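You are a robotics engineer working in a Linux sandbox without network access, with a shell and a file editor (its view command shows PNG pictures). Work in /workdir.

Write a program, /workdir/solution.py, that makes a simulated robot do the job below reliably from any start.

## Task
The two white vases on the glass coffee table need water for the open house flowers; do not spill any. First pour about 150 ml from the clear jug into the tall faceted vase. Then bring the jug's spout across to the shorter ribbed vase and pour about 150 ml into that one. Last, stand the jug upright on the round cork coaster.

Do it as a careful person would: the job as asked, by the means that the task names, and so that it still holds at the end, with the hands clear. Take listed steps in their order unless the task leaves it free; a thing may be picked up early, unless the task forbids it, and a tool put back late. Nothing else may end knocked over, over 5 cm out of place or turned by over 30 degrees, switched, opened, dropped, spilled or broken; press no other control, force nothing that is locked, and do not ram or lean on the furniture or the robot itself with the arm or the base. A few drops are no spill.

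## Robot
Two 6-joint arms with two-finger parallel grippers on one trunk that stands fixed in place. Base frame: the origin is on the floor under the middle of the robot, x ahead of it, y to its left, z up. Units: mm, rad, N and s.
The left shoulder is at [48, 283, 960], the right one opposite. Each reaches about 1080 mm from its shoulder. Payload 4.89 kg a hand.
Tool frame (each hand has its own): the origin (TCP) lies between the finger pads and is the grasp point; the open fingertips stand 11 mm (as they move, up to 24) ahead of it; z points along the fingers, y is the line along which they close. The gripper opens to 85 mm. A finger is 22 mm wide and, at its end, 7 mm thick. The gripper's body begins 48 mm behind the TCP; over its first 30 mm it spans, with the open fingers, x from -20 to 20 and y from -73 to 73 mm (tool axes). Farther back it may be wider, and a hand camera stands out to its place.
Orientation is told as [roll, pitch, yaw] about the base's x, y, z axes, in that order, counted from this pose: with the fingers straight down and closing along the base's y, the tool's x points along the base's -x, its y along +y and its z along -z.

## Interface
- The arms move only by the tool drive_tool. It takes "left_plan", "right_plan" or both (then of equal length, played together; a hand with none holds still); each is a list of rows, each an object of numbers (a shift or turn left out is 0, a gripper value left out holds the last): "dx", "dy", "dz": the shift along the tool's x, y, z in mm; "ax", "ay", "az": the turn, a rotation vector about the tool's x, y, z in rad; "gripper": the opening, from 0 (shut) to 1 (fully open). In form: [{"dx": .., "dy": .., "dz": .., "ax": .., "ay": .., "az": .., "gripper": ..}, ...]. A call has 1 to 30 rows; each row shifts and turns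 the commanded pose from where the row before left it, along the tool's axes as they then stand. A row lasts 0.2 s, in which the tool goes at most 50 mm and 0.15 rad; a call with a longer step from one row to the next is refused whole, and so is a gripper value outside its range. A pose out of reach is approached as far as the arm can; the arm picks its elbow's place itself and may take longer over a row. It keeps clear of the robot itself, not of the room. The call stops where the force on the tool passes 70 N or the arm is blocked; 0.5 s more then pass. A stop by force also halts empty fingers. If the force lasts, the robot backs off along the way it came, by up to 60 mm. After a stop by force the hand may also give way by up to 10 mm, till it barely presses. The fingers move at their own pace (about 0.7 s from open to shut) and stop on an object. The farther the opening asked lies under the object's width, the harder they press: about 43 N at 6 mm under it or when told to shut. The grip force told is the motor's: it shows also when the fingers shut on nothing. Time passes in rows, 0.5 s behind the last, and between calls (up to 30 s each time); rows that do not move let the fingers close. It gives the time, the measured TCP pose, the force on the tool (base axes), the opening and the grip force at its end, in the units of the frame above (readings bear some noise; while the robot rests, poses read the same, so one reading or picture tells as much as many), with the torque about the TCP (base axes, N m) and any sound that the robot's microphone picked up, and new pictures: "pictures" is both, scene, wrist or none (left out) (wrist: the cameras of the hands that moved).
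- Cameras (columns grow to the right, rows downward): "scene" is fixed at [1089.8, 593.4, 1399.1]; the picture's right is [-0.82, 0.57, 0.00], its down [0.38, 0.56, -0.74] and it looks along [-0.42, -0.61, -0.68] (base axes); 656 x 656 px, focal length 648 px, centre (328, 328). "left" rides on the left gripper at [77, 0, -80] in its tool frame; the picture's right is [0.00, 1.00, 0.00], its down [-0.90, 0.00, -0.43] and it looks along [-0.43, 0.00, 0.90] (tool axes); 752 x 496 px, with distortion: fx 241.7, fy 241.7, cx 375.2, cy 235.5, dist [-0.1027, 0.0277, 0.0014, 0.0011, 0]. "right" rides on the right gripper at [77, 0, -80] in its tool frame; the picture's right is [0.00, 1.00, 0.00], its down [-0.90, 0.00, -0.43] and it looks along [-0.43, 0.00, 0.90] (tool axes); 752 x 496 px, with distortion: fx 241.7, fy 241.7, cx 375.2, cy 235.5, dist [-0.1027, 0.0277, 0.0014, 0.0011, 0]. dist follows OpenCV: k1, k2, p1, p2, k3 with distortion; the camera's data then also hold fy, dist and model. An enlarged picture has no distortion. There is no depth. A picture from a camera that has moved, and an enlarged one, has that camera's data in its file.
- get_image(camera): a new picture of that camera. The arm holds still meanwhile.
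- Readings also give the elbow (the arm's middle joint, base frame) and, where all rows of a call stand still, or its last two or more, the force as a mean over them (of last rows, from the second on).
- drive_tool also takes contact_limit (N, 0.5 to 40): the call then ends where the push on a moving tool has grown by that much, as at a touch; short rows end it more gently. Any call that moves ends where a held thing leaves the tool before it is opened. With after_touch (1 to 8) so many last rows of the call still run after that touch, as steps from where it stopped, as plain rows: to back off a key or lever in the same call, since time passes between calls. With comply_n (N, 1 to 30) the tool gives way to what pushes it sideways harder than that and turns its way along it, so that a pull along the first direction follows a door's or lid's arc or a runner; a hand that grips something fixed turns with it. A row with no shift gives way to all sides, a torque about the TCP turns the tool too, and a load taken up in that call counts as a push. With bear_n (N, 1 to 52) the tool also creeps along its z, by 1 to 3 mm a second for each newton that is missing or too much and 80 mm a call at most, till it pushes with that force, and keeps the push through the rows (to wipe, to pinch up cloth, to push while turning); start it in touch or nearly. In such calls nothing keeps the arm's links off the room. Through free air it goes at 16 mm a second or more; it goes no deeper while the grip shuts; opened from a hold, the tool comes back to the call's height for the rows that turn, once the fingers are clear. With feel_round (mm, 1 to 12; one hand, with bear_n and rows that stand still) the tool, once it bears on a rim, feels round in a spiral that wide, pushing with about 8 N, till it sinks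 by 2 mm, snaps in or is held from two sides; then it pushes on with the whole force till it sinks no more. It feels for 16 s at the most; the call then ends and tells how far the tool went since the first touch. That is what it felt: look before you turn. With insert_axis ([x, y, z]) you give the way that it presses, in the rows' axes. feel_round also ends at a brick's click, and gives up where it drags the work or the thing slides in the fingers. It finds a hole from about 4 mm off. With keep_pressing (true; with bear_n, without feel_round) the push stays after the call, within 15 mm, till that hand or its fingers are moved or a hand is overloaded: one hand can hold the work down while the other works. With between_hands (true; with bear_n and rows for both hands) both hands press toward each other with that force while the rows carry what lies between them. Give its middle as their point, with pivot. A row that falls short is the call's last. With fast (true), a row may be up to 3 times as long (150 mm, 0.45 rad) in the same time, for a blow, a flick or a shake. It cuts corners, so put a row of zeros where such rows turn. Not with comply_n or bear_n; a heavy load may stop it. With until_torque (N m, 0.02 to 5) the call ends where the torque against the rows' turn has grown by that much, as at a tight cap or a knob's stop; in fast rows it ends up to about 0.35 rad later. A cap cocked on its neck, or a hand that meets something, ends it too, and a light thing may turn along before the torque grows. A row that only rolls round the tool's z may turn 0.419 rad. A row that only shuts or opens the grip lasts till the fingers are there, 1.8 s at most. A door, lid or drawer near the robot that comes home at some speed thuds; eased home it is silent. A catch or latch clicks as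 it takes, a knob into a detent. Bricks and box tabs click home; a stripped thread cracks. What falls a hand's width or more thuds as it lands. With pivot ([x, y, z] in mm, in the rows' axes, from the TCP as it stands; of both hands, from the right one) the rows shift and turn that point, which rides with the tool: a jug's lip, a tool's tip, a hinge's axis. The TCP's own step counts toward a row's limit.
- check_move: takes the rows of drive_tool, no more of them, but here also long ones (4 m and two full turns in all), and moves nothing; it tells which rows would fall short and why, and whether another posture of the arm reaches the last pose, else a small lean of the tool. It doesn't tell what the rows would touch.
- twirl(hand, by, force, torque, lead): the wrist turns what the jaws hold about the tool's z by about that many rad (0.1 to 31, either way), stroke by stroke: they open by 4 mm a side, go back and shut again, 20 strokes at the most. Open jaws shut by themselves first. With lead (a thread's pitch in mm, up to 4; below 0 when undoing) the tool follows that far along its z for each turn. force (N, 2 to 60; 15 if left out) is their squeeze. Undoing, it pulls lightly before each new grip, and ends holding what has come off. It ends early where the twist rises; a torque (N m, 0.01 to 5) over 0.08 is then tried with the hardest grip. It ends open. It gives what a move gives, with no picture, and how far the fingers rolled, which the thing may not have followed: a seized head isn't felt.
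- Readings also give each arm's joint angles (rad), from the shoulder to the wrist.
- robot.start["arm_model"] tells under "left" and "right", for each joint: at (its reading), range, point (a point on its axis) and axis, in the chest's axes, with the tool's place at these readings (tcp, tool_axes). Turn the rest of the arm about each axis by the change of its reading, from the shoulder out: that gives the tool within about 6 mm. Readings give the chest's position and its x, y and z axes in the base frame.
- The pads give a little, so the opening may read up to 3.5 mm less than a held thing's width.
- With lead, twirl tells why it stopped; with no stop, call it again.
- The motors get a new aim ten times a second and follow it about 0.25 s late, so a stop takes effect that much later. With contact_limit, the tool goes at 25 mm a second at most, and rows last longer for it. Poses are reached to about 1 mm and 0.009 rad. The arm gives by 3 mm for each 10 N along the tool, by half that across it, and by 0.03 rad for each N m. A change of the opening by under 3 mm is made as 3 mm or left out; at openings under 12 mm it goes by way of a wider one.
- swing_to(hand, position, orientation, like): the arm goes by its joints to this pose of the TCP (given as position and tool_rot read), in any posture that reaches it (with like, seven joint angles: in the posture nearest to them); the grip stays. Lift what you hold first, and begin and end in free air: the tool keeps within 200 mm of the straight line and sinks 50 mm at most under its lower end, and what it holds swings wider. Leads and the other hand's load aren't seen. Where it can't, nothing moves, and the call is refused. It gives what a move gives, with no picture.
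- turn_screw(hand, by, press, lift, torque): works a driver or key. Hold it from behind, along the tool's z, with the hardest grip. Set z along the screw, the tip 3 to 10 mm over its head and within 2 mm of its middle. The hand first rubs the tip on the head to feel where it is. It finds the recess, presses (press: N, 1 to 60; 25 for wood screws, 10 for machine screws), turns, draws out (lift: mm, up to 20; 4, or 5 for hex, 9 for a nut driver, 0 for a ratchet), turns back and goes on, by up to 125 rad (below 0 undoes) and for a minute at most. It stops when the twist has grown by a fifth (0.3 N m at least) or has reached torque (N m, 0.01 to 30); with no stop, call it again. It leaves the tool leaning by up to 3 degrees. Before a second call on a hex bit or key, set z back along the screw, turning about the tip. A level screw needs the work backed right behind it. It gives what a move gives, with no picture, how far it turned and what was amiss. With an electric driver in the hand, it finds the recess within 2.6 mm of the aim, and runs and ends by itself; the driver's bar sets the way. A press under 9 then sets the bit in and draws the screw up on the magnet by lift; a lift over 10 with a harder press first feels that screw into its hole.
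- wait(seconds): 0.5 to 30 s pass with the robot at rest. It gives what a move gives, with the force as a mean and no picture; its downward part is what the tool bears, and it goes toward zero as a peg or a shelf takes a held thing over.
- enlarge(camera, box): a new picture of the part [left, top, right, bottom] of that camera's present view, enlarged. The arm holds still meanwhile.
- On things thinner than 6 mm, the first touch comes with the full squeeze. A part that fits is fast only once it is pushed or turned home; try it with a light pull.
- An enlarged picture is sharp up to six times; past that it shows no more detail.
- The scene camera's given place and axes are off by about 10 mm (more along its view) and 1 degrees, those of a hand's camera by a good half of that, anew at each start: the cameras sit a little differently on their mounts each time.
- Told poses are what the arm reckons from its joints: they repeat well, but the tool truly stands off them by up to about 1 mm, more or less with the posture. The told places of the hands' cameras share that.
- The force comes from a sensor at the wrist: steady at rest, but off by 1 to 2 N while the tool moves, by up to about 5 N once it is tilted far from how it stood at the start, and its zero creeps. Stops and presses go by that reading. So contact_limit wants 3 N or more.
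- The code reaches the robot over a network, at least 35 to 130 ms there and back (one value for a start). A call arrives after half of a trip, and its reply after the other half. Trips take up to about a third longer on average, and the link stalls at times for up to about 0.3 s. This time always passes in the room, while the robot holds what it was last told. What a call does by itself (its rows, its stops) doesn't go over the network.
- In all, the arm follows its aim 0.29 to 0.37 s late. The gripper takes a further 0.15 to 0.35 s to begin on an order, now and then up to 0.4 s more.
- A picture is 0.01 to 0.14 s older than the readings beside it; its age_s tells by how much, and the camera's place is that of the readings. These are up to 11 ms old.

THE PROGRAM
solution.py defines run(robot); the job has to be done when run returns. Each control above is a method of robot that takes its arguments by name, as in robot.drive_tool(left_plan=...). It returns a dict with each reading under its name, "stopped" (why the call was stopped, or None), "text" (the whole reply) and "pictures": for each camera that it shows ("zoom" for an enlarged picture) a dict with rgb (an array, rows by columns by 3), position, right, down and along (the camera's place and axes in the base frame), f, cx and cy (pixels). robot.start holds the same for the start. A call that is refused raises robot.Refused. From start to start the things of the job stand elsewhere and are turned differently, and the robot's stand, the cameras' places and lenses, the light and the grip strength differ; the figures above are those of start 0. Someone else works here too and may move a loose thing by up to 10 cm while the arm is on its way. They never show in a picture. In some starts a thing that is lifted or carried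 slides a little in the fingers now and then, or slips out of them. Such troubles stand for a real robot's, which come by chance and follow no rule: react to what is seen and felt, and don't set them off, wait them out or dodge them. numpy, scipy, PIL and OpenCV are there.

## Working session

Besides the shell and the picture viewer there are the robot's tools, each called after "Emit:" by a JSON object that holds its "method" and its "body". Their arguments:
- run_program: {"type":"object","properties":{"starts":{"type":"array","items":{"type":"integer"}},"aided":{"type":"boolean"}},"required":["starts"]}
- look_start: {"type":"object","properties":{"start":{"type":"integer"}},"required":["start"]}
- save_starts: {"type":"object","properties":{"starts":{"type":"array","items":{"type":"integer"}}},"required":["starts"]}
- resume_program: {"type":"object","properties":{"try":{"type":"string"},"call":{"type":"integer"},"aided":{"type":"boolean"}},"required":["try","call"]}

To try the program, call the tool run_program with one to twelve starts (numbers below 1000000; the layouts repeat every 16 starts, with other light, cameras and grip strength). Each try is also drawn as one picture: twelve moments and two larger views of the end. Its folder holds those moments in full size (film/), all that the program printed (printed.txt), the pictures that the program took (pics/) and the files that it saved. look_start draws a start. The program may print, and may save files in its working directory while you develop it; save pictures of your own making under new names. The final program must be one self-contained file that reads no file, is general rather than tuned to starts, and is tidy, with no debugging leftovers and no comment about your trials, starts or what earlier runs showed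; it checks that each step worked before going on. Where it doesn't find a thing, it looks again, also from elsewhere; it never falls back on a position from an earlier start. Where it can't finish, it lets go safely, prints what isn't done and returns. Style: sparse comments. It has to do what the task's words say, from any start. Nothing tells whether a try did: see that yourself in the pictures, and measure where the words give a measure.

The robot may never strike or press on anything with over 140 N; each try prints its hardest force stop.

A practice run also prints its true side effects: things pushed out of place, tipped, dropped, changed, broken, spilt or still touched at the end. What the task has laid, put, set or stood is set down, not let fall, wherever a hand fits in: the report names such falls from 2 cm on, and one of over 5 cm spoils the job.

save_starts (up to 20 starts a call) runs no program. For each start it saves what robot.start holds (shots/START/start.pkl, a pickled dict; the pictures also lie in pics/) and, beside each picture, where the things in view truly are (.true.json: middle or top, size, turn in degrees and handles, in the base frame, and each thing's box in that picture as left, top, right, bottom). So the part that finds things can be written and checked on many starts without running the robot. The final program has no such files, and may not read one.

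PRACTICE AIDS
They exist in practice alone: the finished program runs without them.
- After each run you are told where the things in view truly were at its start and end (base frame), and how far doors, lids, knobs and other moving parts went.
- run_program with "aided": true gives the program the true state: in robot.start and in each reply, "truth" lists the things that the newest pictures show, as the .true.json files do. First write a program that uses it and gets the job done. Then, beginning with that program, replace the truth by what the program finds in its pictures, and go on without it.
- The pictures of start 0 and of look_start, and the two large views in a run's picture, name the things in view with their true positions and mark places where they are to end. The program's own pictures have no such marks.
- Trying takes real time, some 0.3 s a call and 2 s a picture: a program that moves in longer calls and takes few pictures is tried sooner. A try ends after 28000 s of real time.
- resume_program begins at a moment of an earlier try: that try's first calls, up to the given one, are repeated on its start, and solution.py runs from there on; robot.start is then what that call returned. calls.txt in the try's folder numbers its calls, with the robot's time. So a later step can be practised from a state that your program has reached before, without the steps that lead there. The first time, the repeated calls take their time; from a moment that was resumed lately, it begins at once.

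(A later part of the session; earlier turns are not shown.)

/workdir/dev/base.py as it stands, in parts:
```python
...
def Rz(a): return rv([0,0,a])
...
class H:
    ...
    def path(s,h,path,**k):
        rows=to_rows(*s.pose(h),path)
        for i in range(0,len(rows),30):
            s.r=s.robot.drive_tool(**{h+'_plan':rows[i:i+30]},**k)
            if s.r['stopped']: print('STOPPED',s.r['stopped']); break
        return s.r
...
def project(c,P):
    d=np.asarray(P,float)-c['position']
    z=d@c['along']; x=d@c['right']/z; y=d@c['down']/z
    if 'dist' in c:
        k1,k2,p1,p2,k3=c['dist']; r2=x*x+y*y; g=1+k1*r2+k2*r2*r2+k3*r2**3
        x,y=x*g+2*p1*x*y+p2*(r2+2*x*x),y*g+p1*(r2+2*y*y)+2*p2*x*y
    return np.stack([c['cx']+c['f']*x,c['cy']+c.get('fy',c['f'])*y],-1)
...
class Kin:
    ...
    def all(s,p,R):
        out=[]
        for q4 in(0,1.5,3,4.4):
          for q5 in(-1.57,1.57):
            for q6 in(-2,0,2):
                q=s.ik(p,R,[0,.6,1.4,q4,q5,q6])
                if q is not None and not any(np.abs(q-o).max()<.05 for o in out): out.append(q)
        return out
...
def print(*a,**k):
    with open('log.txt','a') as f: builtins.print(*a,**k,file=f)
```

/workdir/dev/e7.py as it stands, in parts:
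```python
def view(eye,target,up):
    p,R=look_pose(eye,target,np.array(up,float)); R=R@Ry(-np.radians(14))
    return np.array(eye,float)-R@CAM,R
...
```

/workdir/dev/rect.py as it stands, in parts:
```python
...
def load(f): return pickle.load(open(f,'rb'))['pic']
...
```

Emit:
{"method": "run_program", "body": {"starts": [16,18,19,23], "aided": true}}

```text
start 16: the program ran to its end; ended at 16 s after 25 calls; force stops 0; side effects: none; picture: runs/008_start16/film.png
truly, at the start (base frame, mm): water jug middle [696.0, 327.0, 565.0], turned 97.0 degrees; tall faceted vase middle [1017.0, 91.0, 603.0], turned -90.0 degrees; ribbed vase middle [987.0, -44.0, 561.0], turned -91.0 degrees; coaster top [717.0, 78.0, 466.0], turned 179.0 degrees
truly, at the end (base frame, mm): water jug middle [696.0, 327.0, 565.0], turned 97.0 degrees; tall faceted vase middle [1017.0, 91.0, 603.0], turned -90.0 degrees; ribbed vase middle [987.0, -44.0, 561.0], turned -91.0 degrees; coaster top [717.0, 78.0, 466.0], turned 179.0 degrees; boxwood sprigs middle [1008.0, 350.0, 648.0], turned to 0.0 degrees (shut -10.0, open 10.0)
truly, parts that move: boxwood sprigs turns from -10 (shut) to 10 (open) degrees: 0 at the start, 0 to 0 on the way, 0 at the end

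start 18: the program ran to its end; ended at 16 s after 25 calls; force stops 0; side effects: none; picture: runs/008_start18/film.png
truly, at the start (base frame, mm): water jug middle [780.0, 324.0, 565.0], turned -90.0 degrees; tall faceted vase middle [1067.0, 305.0, 603.0], turned -90.0 degrees; ribbed vase middle [972.0, 194.0, 561.0], turned -90.0 degrees; coaster top [750.0, 85.0, 466.0], turned 5.0 degrees
truly, at the end (base frame, mm): water jug middle [780.0, 324.0, 565.0], turned -90.0 degrees; tall faceted vase middle [1067.0, 305.0, 603.0], turned -90.0 degrees; ribbed vase middle [972.0, 194.0, 561.0], turned -90.0 degrees; coaster top [750.0, 85.0, 466.0], turned 5.0 degrees

start 19: the program ran to its end; ended at 18 s after 25 calls; force stops 0; side effects: none; picture: runs/008_start19/film.png
truly, at the start (base frame, mm): water jug middle [601.0, 449.0, 565.0], turned 102.0 degrees; tall faceted vase middle [924.0, 157.0, 603.0], turned 6.0 degrees; ribbed vase middle [773.0, 76.0, 561.0], turned -90.0 degrees; coaster top [555.0, 28.0, 466.0], turned 17.0 degrees
truly, at the end (base frame, mm): water jug middle [601.0, 449.0, 565.0], turned 102.0 degrees; tall faceted vase middle [924.0, 157.0, 603.0], turned 6.0 degrees; ribbed vase middle [773.0, 76.0, 561.0], turned -90.0 degrees; coaster top [555.0, 28.0, 466.0], turned 17.0 degrees; boxwood sprigs middle [859.0, 446.0, 648.0], turned to 0.0 degrees (shut -10.0, open 10.0)
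truly, parts that move: boxwood sprigs turns from -10 (shut) to 10 (open) degrees: 0 at the start, 0 to 0 on the way, 0 at the end

start 23: the program ran to its end; ended at 16 s after 23 calls; force stops 0; side effects: none; picture: runs/008_start23/film.png
truly, at the start (base frame, mm): water jug middle [778.0, 315.0, 565.0], turned -17.0 degrees; tall faceted vase middle [1045.0, 82.0, 603.0], turned -168.0 degrees; ribbed vase middle [918.0, -67.0, 561.0], turned -179.0 degrees; coaster top [698.0, -184.0, 466.0], turned 114.0 degrees
truly, at the end (base frame, mm): water jug middle [778.0, 315.0, 565.0], turned -17.0 degrees; tall faceted vase middle [1045.0, 82.0, 603.0], turned -168.0 degrees; ribbed vase middle [918.0, -67.0, 561.0], turned -179.0 degrees; coaster top [698.0, -184.0, 466.0], turned 114.0 degrees; boxwood sprigs middle [1008.0, 330.0, 648.0], turned to 0.0 degrees (shut -10.0, open 10.0)
truly, parts that move: boxwood sprigs turns from -10 (shut) to 10 (open) degrees: 0 at the start, 0 to 0 on the way, 0 at the end
```

```bash
cd /workdir; cat runs/008_*/log.txt | grep -E "^off|reach" | cut -c1-200; cat > dev/showD.py <<'E'
import sys; sys.path.insert(0,'/workdir/dev')
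from base import *
D=pickle.load(open(sys.argv[1]+'/D.pkl','rb')); rows=[]
for V in D['views']:
    rows.append(np.hstack([cv2.resize(V[k]['rgb'],(376,248),interpolation=cv2.INTER_AREA) if k in V else np.zeros((248,376,3),np.uint8) for k in('wide','jug','tall','rib','coaster')]))
cv2.imwrite('/workdir/pics/m.png',np.vstack(rows)[...,::-1])
E
python3 dev/showD.py runs/008_start23
```

```text
cat: 'runs/008_*/log.txt': No such file or directory
```

View /workdir/pics/m.png

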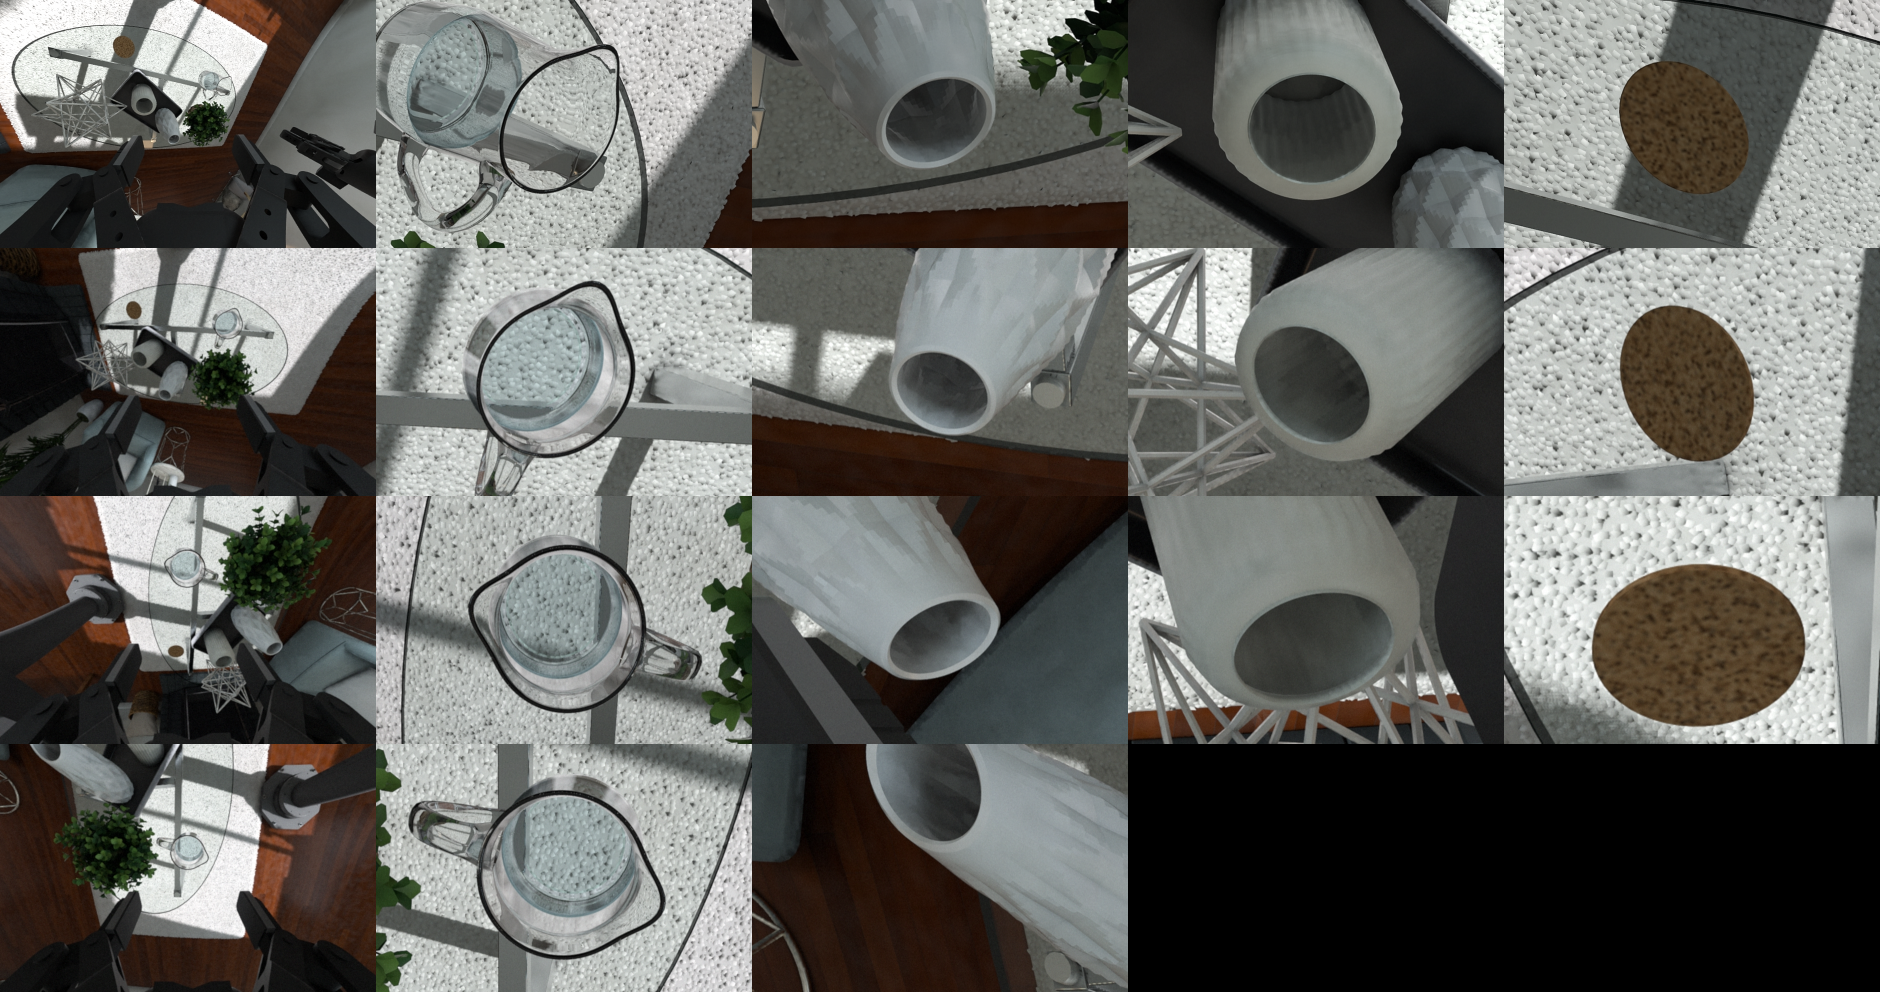

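Emit:
{"method": "run_program", "body": {"starts": [17,20,21,22,24,25,26,27,28,29,30,31], "aided": true}}

```text
start 17: the program ran to its end; ended at 16 s after 25 calls; force stops 0; side effects: none; picture: runs/009_start17/film.png
truly, at the start (base frame, mm): water jug middle [756.0, 206.0, 565.0], turned -90.0 degrees; tall faceted vase middle [1043.0, 187.0, 603.0], turned -90.0 degrees; ribbed vase middle [948.0, 76.0, 561.0], turned -90.0 degrees; coaster top [726.0, 10.0, 466.0], turned -90.0 degrees
truly, at the end (base frame, mm): water jug middle [756.0, 206.0, 565.0], turned -90.0 degrees; tall faceted vase middle [1043.0, 187.0, 603.0], turned -90.0 degrees; ribbed vase middle [948.0, 76.0, 561.0], turned -90.0 degrees; coaster top [726.0, 10.0, 466.0], turned -90.0 degrees

start 20: the program ran to its end; ended at 18 s after 24 calls; force stops 0; side effects: none; picture: runs/009_start20/film.png
truly, at the start (base frame, mm): water jug middle [706.0, 233.0, 565.0], turned 6.0 degrees; tall faceted vase middle [1017.0, 13.0, 603.0], turned -90.0 degrees; ribbed vase middle [922.0, -98.0, 561.0], turned -90.0 degrees; coaster top [708.0, -285.0, 466.0], turned -177.0 degrees
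truly, at the end (base frame, mm): water jug middle [706.0, 233.0, 565.0], turned 6.0 degrees; tall faceted vase middle [1017.0, 13.0, 603.0], turned -90.0 degrees; ribbed vase middle [922.0, -98.0, 561.0], turned -90.0 degrees; coaster top [708.0, -285.0, 466.0], turned -177.0 degrees; boxwood sprigs middle [1008.0, 272.0, 648.0], turned to 0.0 degrees (shut -10.0, open 10.0)
truly, parts that move: boxwood sprigs turns from -10 (shut) to 10 (open) degrees: 0 at the start, 0 to 0 on the way, 0 at the end

start 21: the program ran to its end; ended at 17 s after 25 calls; force stops 0; side effects: none; picture: runs/009_start21/film.png
truly, at the start (base frame, mm): water jug middle [654.0, 206.0, 565.0], turned -90.0 degrees; tall faceted vase middle [941.0, 187.0, 603.0], turned -90.0 degrees; ribbed vase middle [846.0, 76.0, 561.0], turned -90.0 degrees; coaster top [621.0, -83.0, 466.0], turned -150.0 degrees
truly, at the end (base frame, mm): water jug middle [654.0, 206.0, 565.0], turned -90.0 degrees; tall faceted vase middle [941.0, 187.0, 603.0], turned -90.0 degrees; ribbed vase middle [846.0, 76.0, 561.0], turned -90.0 degrees; coaster top [621.0, -83.0, 466.0], turned -150.0 degrees

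start 22: the program ran to its end; ended at 17 s after 25 calls; force stops 0; side effects: none; picture: runs/009_start22/film.png
truly, at the start (base frame, mm): water jug middle [599.0, 156.0, 565.0], turned -90.0 degrees; tall faceted vase middle [886.0, 137.0, 603.0], turned -90.0 degrees; ribbed vase middle [791.0, 26.0, 561.0], turned -90.0 degrees; coaster top [569.0, -40.0, 466.0], turned -90.0 degrees
truly, at the end (base frame, mm): water jug middle [599.0, 156.0, 565.0], turned -90.0 degrees; tall faceted vase middle [886.0, 137.0, 603.0], turned -90.0 degrees; ribbed vase middle [791.0, 26.0, 561.0], turned -90.0 degrees; coaster top [569.0, -40.0, 466.0], turned -90.0 degrees

start 24: the program ran to its end; ended at 16 s after 25 calls; force stops 0; side effects: none; picture: runs/009_start24/film.png
truly, at the start (base frame, mm): water jug middle [715.0, 206.0, 565.0], turned -90.0 degrees; tall faceted vase middle [1002.0, 187.0, 603.0], turned -90.0 degrees; ribbed vase middle [907.0, 76.0, 561.0], turned -90.0 degrees; coaster top [680.0, -20.0, 466.0], turned 180.0 degrees
truly, at the end (base frame, mm): water jug middle [715.0, 206.0, 565.0], turned -90.0 degrees; tall faceted vase middle [1002.0, 187.0, 603.0], turned -90.0 degrees; ribbed vase middle [907.0, 76.0, 561.0], turned -90.0 degrees; coaster top [680.0, -20.0, 466.0], turned 180.0 degrees

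start 25: the program ran to its end; ended at 16 s after 25 calls; force stops 0; side effects: none; picture: runs/009_start25/film.png
truly, at the start (base frame, mm): water jug middle [730.0, 292.0, 565.0], turned -90.0 degrees; tall faceted vase middle [1017.0, 273.0, 603.0], turned -90.0 degrees; ribbed vase middle [922.0, 162.0, 561.0], turned -90.0 degrees; coaster top [695.0, -18.0, 466.0], turned 3.0 degrees
truly, at the end (base frame, mm): water jug middle [730.0, 292.0, 565.0], turned -90.0 degrees; tall faceted vase middle [1017.0, 273.0, 603.0], turned -90.0 degrees; ribbed vase middle [922.0, 162.0, 561.0], turned -90.0 degrees; coaster top [695.0, -18.0, 466.0], turned 3.0 degrees

start 26: the program ran to its end; ended at 16 s after 25 calls; force stops 0; side effects: none; picture: runs/009_start26/film.png
truly, at the start (base frame, mm): water jug middle [581.0, 206.0, 565.0], turned -90.0 degrees; tall faceted vase middle [868.0, 187.0, 603.0], turned -90.0 degrees; ribbed vase middle [773.0, 76.0, 561.0], turned -90.0 degrees; coaster top [553.0, 22.0, 466.0], turned 99.0 degrees
truly, at the end (base frame, mm): water jug middle [581.0, 206.0, 565.0], turned -90.0 degrees; tall faceted vase middle [868.0, 187.0, 603.0], turned -90.0 degrees; ribbed vase middle [773.0, 76.0, 561.0], turned -90.0 degrees; coaster top [553.0, 22.0, 466.0], turned 99.0 degrees

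start 27: the program ran to its end; ended at 18 s after 25 calls; force stops 0; side effects: none; picture: runs/009_start27/film.png
truly, at the start (base frame, mm): water jug middle [730.0, 328.0, 565.0], turned -90.0 degrees; tall faceted vase middle [1017.0, 309.0, 603.0], turned -90.0 degrees; ribbed vase middle [922.0, 198.0, 561.0], turned -90.0 degrees; coaster top [706.0, 92.0, 466.0], turned -180.0 degrees
truly, at the end (base frame, mm): water jug middle [730.0, 328.0, 565.0], turned -90.0 degrees; tall faceted vase middle [1017.0, 309.0, 603.0], turned -90.0 degrees; ribbed vase middle [922.0, 198.0, 561.0], turned -90.0 degrees; coaster top [706.0, 92.0, 466.0], turned -180.0 degrees

start 28: the program ran to its end; ended at 16 s after 25 calls; force stops 0; side effects: none; picture: runs/009_start28/film.png
truly, at the start (base frame, mm): water jug middle [727.0, 206.0, 565.0], turned -90.0 degrees; tall faceted vase middle [1014.0, 187.0, 603.0], turned -90.0 degrees; ribbed vase middle [919.0, 76.0, 561.0], turned -90.0 degrees; coaster top [707.0, -69.0, 466.0], turned 3.0 degrees
truly, at the end (base frame, mm): water jug middle [727.0, 206.0, 565.0], turned -90.0 degrees; tall faceted vase middle [1014.0, 187.0, 603.0], turned -90.0 degrees; ribbed vase middle [919.0, 76.0, 561.0], turned -90.0 degrees; coaster top [707.0, -69.0, 466.0], turned 3.0 degrees

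start 29: the program ran to its end; ended at 18 s after 24 calls; force stops 0; side effects: none; picture: runs/009_start29/film.png
truly, at the start (base frame, mm): water jug middle [752.0, 391.0, 565.0], turned -106.0 degrees; tall faceted vase middle [1017.0, 138.0, 603.0], turned -90.0 degrees; ribbed vase middle [922.0, 27.0, 561.0], turned -90.0 degrees; coaster top [709.0, -57.0, 466.0], turned 3.0 degrees
truly, at the end (base frame, mm): water jug middle [752.0, 391.0, 565.0], turned -106.0 degrees; tall faceted vase middle [1017.0, 138.0, 603.0], turned -90.0 degrees; ribbed vase middle [922.0, 27.0, 561.0], turned -90.0 degrees; coaster top [709.0, -57.0, 466.0], turned 3.0 degrees; boxwood sprigs middle [1008.0, 397.0, 648.0], turned to 0.0 degrees (shut -10.0, open 10.0)
truly, parts that move: boxwood sprigs turns from -10 (shut) to 10 (open) degrees: 0 at the start, 0 to 0 on the way, 0 at the end

start 30: the program ran to its end; ended at 16 s after 25 calls; force stops 0; side effects: none; picture: runs/009_start30/film.png
truly, at the start (base frame, mm): water jug middle [734.0, 156.0, 565.0], turned -90.0 degrees; tall faceted vase middle [1021.0, 137.0, 603.0], turned -90.0 degrees; ribbed vase middle [926.0, 26.0, 561.0], turned -90.0 degrees; coaster top [703.0, -7.0, 466.0], turned -108.0 degrees
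truly, at the end (base frame, mm): water jug middle [734.0, 156.0, 565.0], turned -90.0 degrees; tall faceted vase middle [1021.0, 137.0, 603.0], turned -90.0 degrees; ribbed vase middle [926.0, 26.0, 561.0], turned -90.0 degrees; coaster top [703.0, -7.0, 466.0], turned -108.0 degrees

start 31: the program ran to its end; ended at 17 s after 25 calls; force stops 0; side effects: none; picture: runs/009_start31/film.png
truly, at the start (base frame, mm): water jug middle [639.0, 256.0, 565.0], turned -90.0 degrees; tall faceted vase middle [937.0, 264.0, 603.0], turned 176.0 degrees; ribbed vase middle [831.0, 126.0, 561.0], turned -90.0 degrees; coaster top [609.0, 60.0, 466.0], turned -90.0 degrees
truly, at the end (base frame, mm): water jug middle [639.0, 256.0, 565.0], turned -90.0 degrees; tall faceted vase middle [937.0, 264.0, 603.0], turned 176.0 degrees; ribbed vase middle [831.0, 126.0, 561.0], turned -90.0 degrees; coaster top [609.0, 60.0, 466.0], turned -90.0 degrees
```

```bash
cd /workdir && cat > dev/shape.py <<'E'
import sys,glob; sys.path.insert(0,'/workdir/dev')
from base import *
from builtins import print
from scipy.optimize import least_squares
from scipy.ndimage import map_coordinates, gaussian_filter1d
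def samp(img,c,P):
    uv=project(c,P); return map_coordinates(img,[uv[...,1]-.5,uv[...,0]-.5],order=1,mode='nearest')
PH=np.radians(np.arange(0,360,3)); E=np.c_[np.cos(PH),np.sin(PH),0*PH]
def circ(c,ctr,r0,kind):
    rgb=c['rgb'].astype(float); g=np.log(rgb.mean(2)+10) if kind!='coaster' else -(rgb[...,0]-rgb[...,2])/(rgb.sum(2)+30)
    g=cv2.GaussianBlur(g,(0,0),1); ctr=np.array(ctr,float)
    for w in(14,8,4,2):
        rr=np.arange(r0-w,r0+w,.1); prof=samp(g,c,ctr+rr[None,:,None]*E[:,None]); d=gaussian_filter1d(prof,3,axis=1,order=1)
        r=rr[d.argmax(1)]; P=ctr[:2]+r[:,None]*E[:,:2]
        s=least_squares(lambda x:np.linalg.norm(P-x[:2],axis=1)-x[2],[*ctr[:2],r0],loss='cauchy',f_scale=.5); ctr[:2]=s.x[:2]; r0=s.x[2]
    return ctr,r0,np.median(abs(s.fun))
prof=[]; RR={k:[] for k in('tall','rib','coaster')}
for f in sorted(glob.glob('runs/00[89]_*/D.pkl')):
    D=pickle.load(open(f,'rb')); T=D['truth']; j=T['water jug']; yaw=np.radians(j['yaw'])+np.pi
    O=np.array(j['centre'])+Rz(yaw)@[24.5,0,103]
    marks={'tall':(np.r_[T['tall faceted vase']['centre'][:2],741],28),'rib':(np.r_[T['ribbed vase']['centre'][:2],657],38),'coaster':(np.array(T['coaster']['top']),40)}
    for V in D['views'][:2]:
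        for k,(m,r) in marks.items():
            c,r,e=circ(V[k],m,r,k); RR[k].append((r,e,*(c-m)[:2]))
    for V in D['views'][2:]:
        c=V['jug']; g=cv2.GaussianBlur(np.log(c['rgb'].mean(2)+10),(0,0),1); ctr=O.copy(); EJ=E@Rz(yaw).T
        for it in range(3):
            rr=np.arange(35,75,.1); p=gaussian_filter1d(samp(g,c,ctr+rr[None,:,None]*EJ[:,None]),7,axis=1); r=rr[p.argmin(1)]
            m=np.cos(PH)<.3; P=(ctr[:2]+r[:,None]*EJ[:,:2])[m]
            s=least_squares(lambda x:np.linalg.norm(P-x[:2],axis=1)-x[2],[*ctr[:2],47],loss='cauchy',f_scale=.5); ctr[:2]=s.x[:2]
        prof.append(r)
for k,v in RR.items(): print(k,np.median(v,0),np.std(v,0))
p=np.median(prof,0); print(((p+np.roll(p[::-1],1))/2)[:61]); print(np.std(prof,0)[:30])
E
python3 dev/shape.py
```

```text
tall [26.29  0.1  -0.8   0.88] [1.66 0.27 5.31 4.96]
rib [36.78  0.19 -1.65 -0.13] [1.   0.15 5.61 5.46]
coaster [49.95  0.14 -3.04  0.04] [3.58 0.23 6.12 5.89]
[61.9  61.43 60.48 59.15 57.5  55.88 54.25 52.78 51.58 50.7  49.95 49.5  49.18 48.98 48.93 48.9  48.88 48.8  48.78 48.78 48.78 48.75 48.75 48.78
 48.85 48.85 48.93 48.83 48.8  48.78 48.68 48.75 48.78 48.8  48.85 48.88 48.83 48.9  48.88 48.88 48.9  48.95 48.88 48.85 48.8  48.88 48.85 48.93
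 48.9  48.88 48.83 48.83 48.85 48.75 48.7  48.73 48.68 49.33 49.03 48.68 48.55]
[0.99 0.95 0.91 0.87 0.84 0.81 0.78 0.76 0.73 3.36 0.67 0.7  0.69 0.69 0.69 0.68 0.67 0.68 0.69 0.69 0.65 0.66 0.69 0.69 0.69 0.69 0.7  0.73 0.75
 0.78]
```

```bash
cd /workdir && cat > dev/vis.py <<'E'
import cv2
import numpy as np
from scipy.ndimage import gaussian_filter1d, map_coordinates
from scipy.optimize import least_squares
from scipy.spatial.transform import Rotation

TABLE_Z = 460.0
UP = np.array([0.0, 0.0, 1.0])


def unit(v):
    v = np.asarray(v, float)
    return v / np.linalg.norm(v, axis=-1, keepdims=True)


def turn(rotvec):
    return Rotation.from_rotvec(rotvec).as_matrix()


def about_z(angle):
    return turn([0, 0, angle])


def circle(radius, angles):
    return np.stack([radius * np.cos(angles), radius * np.sin(angles), 0 * angles], -1)


class Outline:
    """A level, round edge by which a thing is seen."""

    def __init__(self, name, height, radius, look, spout=0.0):
        self.name, self.z, self.radius, self.look, self.spout = name, TABLE_Z + height, radius, look, spout
        angles = np.radians(np.arange(-180, 180, 3.0))
        self.points = circle(radius + spout * np.exp(-(angles / 0.333) ** 2), angles)
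        self.normals = unit(np.cross(np.roll(self.points, -1, 0) - np.roll(self.points, 1, 0), UP))


JUG = Outline("jug", 209, 48.7, "line", spout=13.1)
TALL = Outline("tall faceted vase", 281, 26.3, "hole")
RIBBED = Outline("ribbed vase", 197, 36.8, "hole")
COASTER = Outline("coaster", 6, 50.0, "cork")


class View:
    """A picture of a hand camera; mount is that camera's shared calibration (shift, turn)."""

    def __init__(self, picture, mount):
        self.picture, self.mount = picture, mount
        self.axes = np.array([picture["right"], picture["down"], picture["along"]], float).T
        self.height, self.width = picture["rgb"].shape[:2]

    def camera(self, mount=None):
        mount = self.mount if mount is None else mount
        return self.picture["position"] + self.axes @ mount[:3], self.axes @ turn(mount[3:])

    def project(self, points, mount=None):
        eye, axes = self.camera(mount)
        local = (points - eye) @ axes
        depth = np.maximum(local[..., 2], 1.0)
        x, y = local[..., 0] / depth, local[..., 1] / depth
        pic = self.picture
        if "dist" in pic:
            k1, k2, p1, p2, k3 = pic["dist"]
            r2 = x * x + y * y
            gain = 1 + r2 * (k1 + r2 * (k2 + r2 * k3))
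            x, y = (x * gain + 2 * p1 * x * y + p2 * (r2 + 2 * x * x),
                    y * gain + 2 * p2 * x * y + p1 * (r2 + 2 * y * y))
        return np.stack([pic["cx"] + pic["f"] * x, pic["cy"] + pic.get("fy", pic["f"]) * y], -1)

    def shows(self, points):
        pixels = self.project(points)
        return np.all((pixels > 2) & (pixels < [self.width - 2, self.height - 2]), -1)

    def sample(self, look, points):
        """Log brightness at the points; for cork, a measure that falls where it is orange."""
        rgb = cv2.GaussianBlur(self.picture["rgb"].astype(np.float32), (0, 0), 0.7)
        if look == "cork":
            image = 2 * (rgb[..., 2] - rgb[..., 0]) / (rgb.sum(2) + 30)
        else:
            image = np.log(rgb.mean(2) + 10)
        pixels = self.project(points) - 0.5
        return map_coordinates(image, [pixels[..., 1], pixels[..., 0]], order=1, mode="nearest")


def ring_scores(view, outline, grid, cell):
    """How well a ring like the outline's fits at each place of a level grid."""
    image = cv2.GaussianBlur(view.sample(outline.look, grid), (0, 0), 0.7)
    slope = np.array(np.gradient(image)) * view.shows(grid)
    slope /= np.hypot(*slope) + 0.03
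    half = int(outline.radius / cell) + 5
    offset = np.mgrid[-half:half + 1, -half:half + 1] * cell
    distance = np.hypot(*offset) + 1e-6

    def band(radius):
        weight = np.exp(-((distance - radius) / cell) ** 2)
        return weight / weight.sum()

    kernel = band(outline.radius)
    if outline.look == "line":
        kernel = (band(outline.radius + 2.5) - band(outline.radius - 2.5)) / 2
    return sum(cv2.filter2D(s, -1, kernel * o / distance) for s, o in zip(slope, offset))


def candidates(views, outline, middle, reach, count, cell=2.0):
    """The likeliest places of the outline, with the views' votes added up."""
    offsets = np.mgrid[-reach[0]:reach[0]:cell, -reach[1]:reach[1]:cell]
    grid = np.stack([middle[0] + offsets[0], middle[1] + offsets[1], np.full_like(offsets[0], outline.z)], -1)
    maps = [ring_scores(view, outline, grid, cell) for view in views]
    slack = cv2.getStructuringElement(cv2.MORPH_ELLIPSE, (11, 11))
    votes = sum(cv2.dilate(m, slack) for m in maps) + 0.2 * sum(maps)
    places = []
    for _ in range(count):
        place = grid[np.unravel_index(votes.argmax(), votes.shape)]
        places.append(place)
        votes[np.linalg.norm(grid - place, axis=-1) < 30] = -9
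    return places
E
cat > dev/t_search.py <<'E'
import sys,glob,pickle,time; sys.path.insert(0,'/workdir/dev')
from vis import *
np.set_printoptions(precision=2,suppress=True,linewidth=170)
def marks(T):
    j=T['water jug']; yaw=np.radians(j['yaw'])+np.pi
    return {JUG:np.array(j['centre'])+about_z(yaw)@[24.5,0,104],TALL:np.r_[T['tall faceted vase']['centre'][:2],741],RIBBED:np.r_[T['ribbed vase']['centre'][:2],657],COASTER:np.array(T['coaster']['top'])},yaw
if __name__=='__main__':
  for f in sorted(glob.glob('runs/00[89]_*/D.pkl')):
    D=pickle.load(open(f,'rb')); M,yaw=marks(D['truth']); vs=[View(V['wide'],np.zeros(6)) for V in D['views'][:2]]; s=f[5:16]
    for o,m in M.items():
        s+=' | '+o.name[:4]
        for use in (vs,vs[:1],vs[1:]):
            c=candidates(use,o,(820,100),(420,600),6); d=[np.linalg.norm(p-m) for p in c]; k=int(np.argmin(d))
            s+=f' {k if d[k]<25 else "X"}:{d[k]:2.0f}'
    print(s)
E
time python3 dev/t_search.py
```

```text
008_start16 | jug 0: 3 0: 3 0: 5 | tall 0: 7 0: 3 0: 7 | ribb 0: 5 0: 2 0: 9 | coas 0: 2 0: 4 0: 6
008_start18 | jug 0: 5 0: 6 0: 5 | tall 0: 8 1:11 0: 6 | ribb 0: 6 0: 8 0: 3 | coas 0: 2 0: 7 0: 5
008_start19 | jug 0: 8 0: 4 0: 9 | tall 0: 1 0: 5 1: 1 | ribb 0: 4 1: 5 0: 5 | coas 0: 5 0: 5 0: 9
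008_start23 | jug 0: 9 0:12 0: 1 | tall 0: 5 0:10 1:10 | ribb 0: 5 0: 8 1:11 | coas 0: 8 0: 8 0: 8
009_start17 | jug 0: 4 0:15 0: 6 | tall 0: 9 0:20 1: 7 | ribb 0: 8 0:13 0: 7 | coas 0: 4 0: 8 0: 8
009_start20 | jug 0: 4 0: 4 0: 4 | tall 0: 5 0: 8 1: 7 | ribb 0: 2 1: 4 1: 7 | coas 0: 2 0: 5 0: 8
009_start21 | jug 0: 6 0: 4 0: 8 | tall 0:10 0: 3 0:11 | ribb 0: 8 0: 3 1:10 | coas 0: 9 0: 4 0:13
009_start22 | jug 0: 5 0:17 0: 7 | tall 0: 5 0:12 0: 3 | ribb 0: 7 0:13 0: 4 | coas 0: 5 0:16 0: 8
009_start24 | jug 0: 7 0: 8 0: 7 | tall 0: 6 0: 4 0: 6 | ribb 0: 6 1: 5 0: 8 | coas 0: 8 0:11 0: 8
009_start25 | jug 0: 8 0: 9 0: 4 | tall 0:14 1:17 0: 5 | ribb 0: 8 1:10 0: 6 | coas 0: 5 0: 5 0: 9
009_start26 | jug 0:13 0:22 0:13 | tall 0: 9 0:13 0: 7 | ribb 0:11 1:11 0: 9 | coas 0:13 0:19 0:11
009_start27 | jug 0:10 0: 9 0:12 | tall 0: 7 0: 6 1:10 | ribb 0: 7 0: 6 0:10 | coas 0: 8 0: 8 0:11
009_start28 | jug 0: 3 0:13 0: 9 | tall 0: 3 0:10 1:11 | ribb 0: 3 0:12 0: 9 | coas 0: 5 0:17 0:10
009_start29 | jug 0: 8 0: 6 0:10 | tall 0: 7 0: 7 0: 7 | ribb 0: 5 1: 6 0: 7 | coas 0: 9 0:10 0:11
009_start30 | jug 0:16 X:26 0: 7 | tall 0:11 0:23 0: 9 | ribb 0:16 1:22 0: 7 | coas 0:17 X:27 0: 6
009_start31 | jug 0: 3 0:12 0: 4 | tall 0: 4 0:16 0: 2 | ribb 0: 4 1: 9 0: 4 | coas 0: 2 0: 9 0: 4
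real	0m23.872s
user	0m20.920s
sys	0m3.140s
```

```bash
cd /workdir && cat >> dev/vis.py <<'E'


class Sighting:
    """The edge points of an outline, traced in one view round a supposed pose."""

    def __init__(self, view, outline, position, rotation, reach):
        self.view, self.outline = view, outline
        points = position + outline.points @ rotation.T
        normals = outline.normals @ rotation.T
        offsets = np.arange(-reach - 3, reach + 3, 0.1)
        profile = view.sample(outline.look, points[:, None] + offsets[:, None] * normals[:, None])
        if outline.look == "line":
            response = 80 * gaussian_filter1d(profile, 9, order=2)
        else:
            response = 10 * gaussian_filter1d(profile, 5, order=1)
        response[:, np.abs(offsets) > reach] = 0
        self.used = (response.max(1) > 0.02) & view.shows(points)
        found = points + offsets[response.argmax(1), None] * normals
        self.pixels = view.project(found)
        along = view.project(found + np.cross(normals, rotation[:, 2])) - self.pixels
        per_mm = view.picture["f"] / np.maximum((found - view.camera()[0]) @ view.axes[:, 2], 1.0)
        self.across = unit(along[:, ::-1] * [1, -1] + 1e-9) / per_mm[:, None]

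    def misses(self, position, rotation, mount=None):
        """How far, in mm, the outline at this pose passes from each traced point."""
        pixels = self.view.project(position + self.outline.points @ rotation.T, mount)
        return ((pixels - self.pixels) * self.across).sum(1)[self.used]

    def quality(self, position, rotation):
        return np.sum(np.abs(self.misses(position, rotation)) < 0.5) / len(self.used)


def fit(view, outline, position, rotation, spread, reaches=(4, 2, 1.2)):
    """Refines a pose in one view; spread tells how far its shift and turn may be off."""
    spread = np.array(spread, float)

    def pose(x):
        return position + (x * spread)[:3], turn((x * spread)[3:]) @ rotation

    x = np.zeros(6)
    for reach in reaches:
        sighting = Sighting(view, outline, *pose(x), reach)
        x = least_squares(lambda x: np.r_[sighting.misses(*pose(x)), 0.3 * x], x,
                          loss="cauchy", f_scale=reach / 4).x
    return *pose(x), sighting, sighting.quality(*pose(x))


def spout_heading(view, position):
    headings = np.radians(np.arange(-180, 180, 2.0))
    spout = np.linalg.norm(JUG.points, axis=1) > JUG.radius + 3
    points = JUG.points[spout] + np.array([-3, 0, 3])[:, None, None] * JUG.normals[spout]
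    inner, line, outer = view.sample("line", position + np.stack([points @ about_z(h).T for h in headings], 1))
    return headings[np.clip(np.minimum(inner, outer) - line, 0, 0.5).sum(1).argmax()]


def locate(view, outline, near, reach):
    """Position, rotation and sighting of a standing thing within reach of near, or None."""
    for position in candidates([view], outline, near, (reach + 60, reach + 60), 3, cell=1.5):
        rotation = np.eye(3)
        if outline.spout:
            position = fit(view, outline, position, rotation, [5, 5, 8, 0, 0, 0], (3, 1.5))[0]
            rotation = about_z(spout_heading(view, position))
        position, rotation, sighting, quality = fit(view, outline, position, rotation, [5, 5, 8, 0.01, 0.01, 0.05])
        if quality > 0.6 and abs(position[2] - outline.z) < 30 and np.linalg.norm(position - near) < 1.5 * reach:
            return position, rotation, sighting, quality
    return None
E
cat > dev/t_loc.py <<'E'
from t_search import *
for f in sorted(glob.glob('runs/00[89]_*/D.pkl')):
    D=pickle.load(open(f,'rb')); M,yaw=marks(D['truth']); s=f[9:16]
    for (o,m),k in zip(M.items(),('jug','tall','rib','coaster')):
        s+=' | '
        for V in D['views']:
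            if k not in V: s+=' -      '; continue
            r=locate(View(V[k],np.zeros(6)),o,m,40)
            s+=' X      ' if r is None else f' {r[3]:.2f}:{r[0][2]-o.z:3.0f}'
    print(s)
E
time python3 dev/t_loc.py
```

```text
start16 |  0.93:  3 0.98: -3 0.90: -3 0.98: -4 |  0.98: -1 1.00: -7 1.00: -2 1.00: -7 |  0.92:  6 1.00: -4 X       X       |  1.00: -2 1.00: -7 1.00: -4 1.00: -6
start18 |  0.93:  0 0.95: -7 0.94: -4 0.90: -5 |  1.00: -7 0.99: -9 1.00: -8 1.00: -4 |  0.82:  1 0.96: -2 0.96: -5 0.95: -1 |  1.00: -5 1.00: -7 1.00: -5 1.00: -7
start19 |  0.93:  4 0.99: -7 0.93: -7 1.00: -9 |  0.72: 21 1.00:-12 1.00: -9 X       |  0.88:  5 0.91: -7 0.68: 12 X       |  1.00: -4 1.00:-11 1.00: -9 0.70:-12
start23 |  0.85: -2 0.97:  9 0.98:  9 0.97: 11 |  1.00: -4 1.00:  9 1.00:  8 0.67:  9 |  0.92:  3 1.00: 15 0.75: 11 -       |  1.00: -2 0.99:  6 1.00: 11 -      
start17 |  0.96: 20 0.89: -2 0.97: -2 0.93: -1 |  0.99: 17 1.00: -5 1.00: -7 1.00: -2 |  0.88: 20 0.97: -0 1.00: -3 0.91:  1 |  1.00: 10 1.00: -3 1.00: -5 1.00: -6
start20 |  0.92:  2 0.88:  1 0.89:  0 0.94: -0 |  1.00: -4 1.00: -3 1.00: -2 1.00: -3 |  0.92:  1 1.00:  1 X       X       |  1.00: -7 1.00: -4 0.99:  1 -      
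start21 |  0.93:  4 0.92: -2 0.96: -1 0.85: -1 |  0.78: 18 1.00: -7 1.00: -1 1.00: -5 |  0.88:  2 0.96: -4 0.97:  0 0.91:  0 |  1.00: -5 1.00: -6 1.00: -7 1.00: -1
start22 |  0.99: 10 0.98: -8 0.96: -6 0.87: -8 |  1.00:  0 1.00:-11 1.00: -8 1.00:-10 |  0.91:  6 0.89: -7 0.89: -5 0.97: -7 |  1.00:  1 1.00:-13 1.00:-11 1.00:-10
start24 |  0.97:  5 0.88:  3 0.96:  4 0.88:  4 |  1.00:  2 1.00: -0 1.00: -1 1.00:  3 |  0.90:  7 0.98:  4 0.97:  2 0.93:  7 |  1.00: -2 1.00:  4 1.00:  0 1.00:  3
start25 |  0.97: -5 0.87: -2 0.96: -1 0.91: -1 |  0.99:-13 0.98: -6 1.00: -3 1.00: -6 |  0.93: -7 0.98: -3 1.00: -1 0.93: -2 |  1.00:-13 1.00: -5 1.00: -5 1.00: -4
start26 |  0.93:-18 0.93: -4 0.85: -5 0.82: -6 |  1.00:-20 1.00: -6 1.00: -7 1.00: -6 |  0.90:-13 0.93: -4 0.96: -2 0.95: -3 |  1.00:-21 1.00: -4 0.93: -6 1.00: -6
start27 |  0.93: 10 0.97:  5 0.97:  7 0.88:  7 |  1.00:  2 1.00: -1 1.00:  3 1.00:  4 |  0.89:  7 0.93:  4 0.93:  6 0.93: 10 |  1.00: -0 1.00: -1 1.00:  3 1.00:  3
start28 |  0.97:  0 0.91:  3 0.97:  3 0.88:  4 |  0.97: -1 1.00: -3 1.00: -0 1.00:  0 |  0.85:  4 0.98:  1 1.00:  3 0.94:  3 |  1.00: -9 0.99: -5 1.00: -3 0.99: -2
start29 |  0.95:  3 0.96:  4 0.93:  5 0.91:  5 |  0.98: -3 1.00:  1 X       X       |  0.93:  1 1.00:  4 0.80:  6 -       |  1.00:-11 1.00: -1 1.00:  5 X      
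start30 |  1.00:  7 0.96:  3 0.97:  4 0.88:  4 |  0.99: -2 1.00: -1 1.00:  2 1.00:  1 |  0.93:  2 0.99:  3 0.93:  5 0.91:  5 |  1.00: -6 0.91: -0 0.89:  1 1.00:  1
start31 |  0.92: -5 0.93: -1 0.97:  0 0.88: -1 |  1.00:-11 0.99: -4 1.00: -1 0.99: -5 |  0.90: -3 0.95: -3 0.88:  1 0.91: -0 |  1.00:-13 1.00: -6 1.00: -2 1.00: -4
real	0m16.076s
user	0m15.890s
sys	0m0.388s
```

```bash
cd /workdir && cat > dev/t_ba.py <<'E'
from t_search import *
def ba(S,mounts,free_r=False,fz=1.):
    things=list(S); hands=list(mounts)
    P0={o:np.median([s[0] for s in S[o]],0) for o in things}
    for o in things: P0[o][2]=o.z
    Rj=S[JUG][-1][1]; h0=np.arctan2(Rj[1,0],Rj[0,0])
    sp=np.array([4,4,4,.007,.007,.007])
    def unpack(x):
        m={h:x[6*i:6*i+6]*sp for i,h in enumerate(hands)}; t=x[12:].reshape(-1,5)
        return m,{o:(P0[o]+t[i,:3],about_z(h0+t[i,3]*.02 if o.spout else 0)*(1+free_r*t[i,4]*.01)) for i,o in enumerate(things)}
    def res(x):
        m,T=unpack(x); t=x[12:].reshape(-1,5)
        return np.concatenate([x[:12],t[:,2]/fz,t[:,3:].ravel()*.01]+[s[2].misses(*T[o],m[s[4]])*.25 for o in things for s in S[o]])
    x=least_squares(res,np.zeros(12+5*len(things))).x
    r=least_squares(lambda x:res(x)*np.r_[np.ones(24)*.1,np.ones(len(res(x))-24)],x,loss='soft_l1',f_scale=.15) if False else None
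    return unpack(x),np.median(abs(res(x)[24:]))*4
out=[];rs=[]
for f in sorted(glob.glob('runs/00[89]_*/D.pkl')):
    D=pickle.load(open(f,'rb')); M,yaw=marks(D['truth']); mounts={'left':np.zeros(6),'right':np.zeros(6)}; S={}
    for (o,m),k in zip(M.items(),('jug','tall','rib','coaster')):
        for V in D['views']:
            if k not in V: continue
            r=locate(View(V[k],mounts[V['hand']]),o,m,40)
            if r and r[3]>.8:
                s=r[2]; s.used[np.flatnonzero(s.used)[abs(s.misses(r[0],r[1]))>.5]]=False
                S.setdefault(o,[]).append((*r,V['hand']))
    (m,T),e=ba(S,mounts,len(sys.argv)>1,float(sys.argv[1]) if len(sys.argv)>1 else 1)
    err=np.concatenate([T[o][0]-M[o] for o in M]); out.append(err); rs.append([np.linalg.norm(T[o][1][0])*o.radius for o in M])
    dy=np.degrees((np.arctan2(T[JUG][1][1,0],T[JUG][1][0,0])-yaw+np.pi)%(2*np.pi)-np.pi)
    print(f[9:16],err.round(1),'yaw %.1f res %.2f'%(dy,e),(m['left']*[1,1,1,57,57,57]).round(1))
print(np.mean(out,0),np.std(out,0),np.mean(rs,0),np.std(rs,0),sep='\n')
E
time python3 dev/t_ba.py 1; python3 dev/t_ba.py 10 | tail -4
```

```text
start16 [ 0.7  0.8  0.4  0.1  0.4  0.5  0.   0.4  0.1  0.3  0.8 -0.9] yaw -0.2 res 0.14 [-1.5  0.9 -2.5 -0.1 -0.2 -0.4]
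start18 [ 0.7 -0.4  0.5  0.6 -0.3  0.2  0.1  0.1  0.3 -0.1  0.6 -1.1] yaw -0.1 res 0.19 [-1.1 -2.1 -4.8 -0.3  0.4  0.3]
start19 [ 0.1 -0.4  0.3 -0.2 -1.   0.  -0.7 -1.   0.3 -0.2 -1.1 -0.9] yaw -0.3 res 0.16 [-0.3 -2.  -9.2  0.1  0.   0.1]
start23 [ 1.  -0.8  0.1  2.2 -1.2  0.5  1.2 -2.   0.6  0.4 -2.7 -0.7] yaw -0.1 res 0.21 [-0.8 -1.3  8.6  0.3  0.2  0.1]
start17 [ 0.7 -0.4  0.6  3.   1.1  0.5  2.5 -0.3  0.1  1.8 -0.8 -0.7] yaw 0.4 res 0.19 [ 0.7  7.  -2.8  0.1  0.3  0.1]
start20 [ 0.7  1.5  0.4  0.1  1.2  0.1 -0.2  1.4  0.3  0.1  2.4 -0.7] yaw -0.3 res 0.17 [-2.3 -1.4 -0.5  0.1 -0.1  0.4]
start21 [ 0.8 -0.5  0.2  0.5 -0.2  0.1  0.2  0.   0.2  0.3  1.  -0.5] yaw 0.1 res 0.18 [-3.5  0.4 -0.3 -0.6 -0.3 -0.2]
start22 [-0.6 -0.9  0.2 -0.7 -0.1  0.  -0.9  0.1  0.5 -0.4  0.2 -0.8] yaw 0.2 res 0.16 [ 0.5 -3.4 -8.4 -0.1 -0.1 -0. ]
start24 [-1.5 -2.5  0.4 -0.4 -1.1  0.3 -1.  -1.7  0.5 -1.8 -2.5 -0.8] yaw 0.1 res 0.15 [-2.5  3.   3.6 -0.2  0.3 -0. ]
start25 [-0.  -0.   0.5 -0.5  1.3 -0.4 -0.3  1.2 -0.   0.1  1.4 -0.5] yaw 0.3 res 0.18 [-1.8  1.6 -1.4 -0.1 -0.  -0.6]
start26 [ 1.7 -1.5 -0.3  0.9 -1.   0.3  0.9 -0.6  0.6  1.6 -0.9 -1.3] yaw 0.1 res 0.21 [ 7.  -2.4 -5.   0.   0.   0.2]
start27 [-1.1  0.6  0.6 -0.7  1.9  0.3 -0.8  1.9  0.7 -0.5  1.1 -0.9] yaw 0.2 res 0.20 [-4.   1.4  7.6 -0.4 -0.   0.1]
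start28 [ 1.5 -0.9  0.4  1.2  0.6  0.2  1.6  0.5  0.3  2.5  0.9 -0.5] yaw 0.3 res 0.17 [-4.6  6.8  5.8  0.  -0.  -0.1]
start29 [-1.  -0.2  0.6 -0.9  1.   0.  -1.   1.5  0.3 -0.2  2.2 -0.7] yaw 0.3 res 0.20 [-4.9 -2.3  4.6  0.2 -0.  -0.5]
start30 [-0.8  0.   0.6 -0.9  1.4 -0.3 -1.   1.5  0.3 -0.7  1.3 -0.2] yaw 0.3 res 0.17 [-2.2  3.5  6.2  0.1 -0.3  0.3]
start31 [ 0.5 -2.   0.3 -0.1 -1.3 -0.3 -0.3 -0.9  0.4  0.2 -1.1 -0.6] yaw 0.2 res 0.14 [-1.7 -0.6 -0.1 -0.1 -0.1 -0.5]
[ 0.21 -0.47  0.36  0.27  0.18  0.13  0.02  0.12  0.35  0.23  0.18 -0.74]
[0.92 0.97 0.23 1.09 1.05 0.28 0.99 1.14 0.19 1.   1.48 0.25]
[48.79 26.09 36.58 50.02]
[0.11 0.09 0.12 0.14]
[ 0.19 -0.53  0.2   0.14 -0.03  0.1  -0.06 -0.08  0.25 -0.11 -0.65 -2.89]
[1.   1.07 2.86 0.99 1.37 2.7  1.02 1.38 2.64 1.09 1.7  3.22]
[48.79 26.09 36.6  50.2 ]
[0.11 0.07 0.12 0.19]
real	0m19.092s
user	0m21.762s
sys	0m0.416s
```

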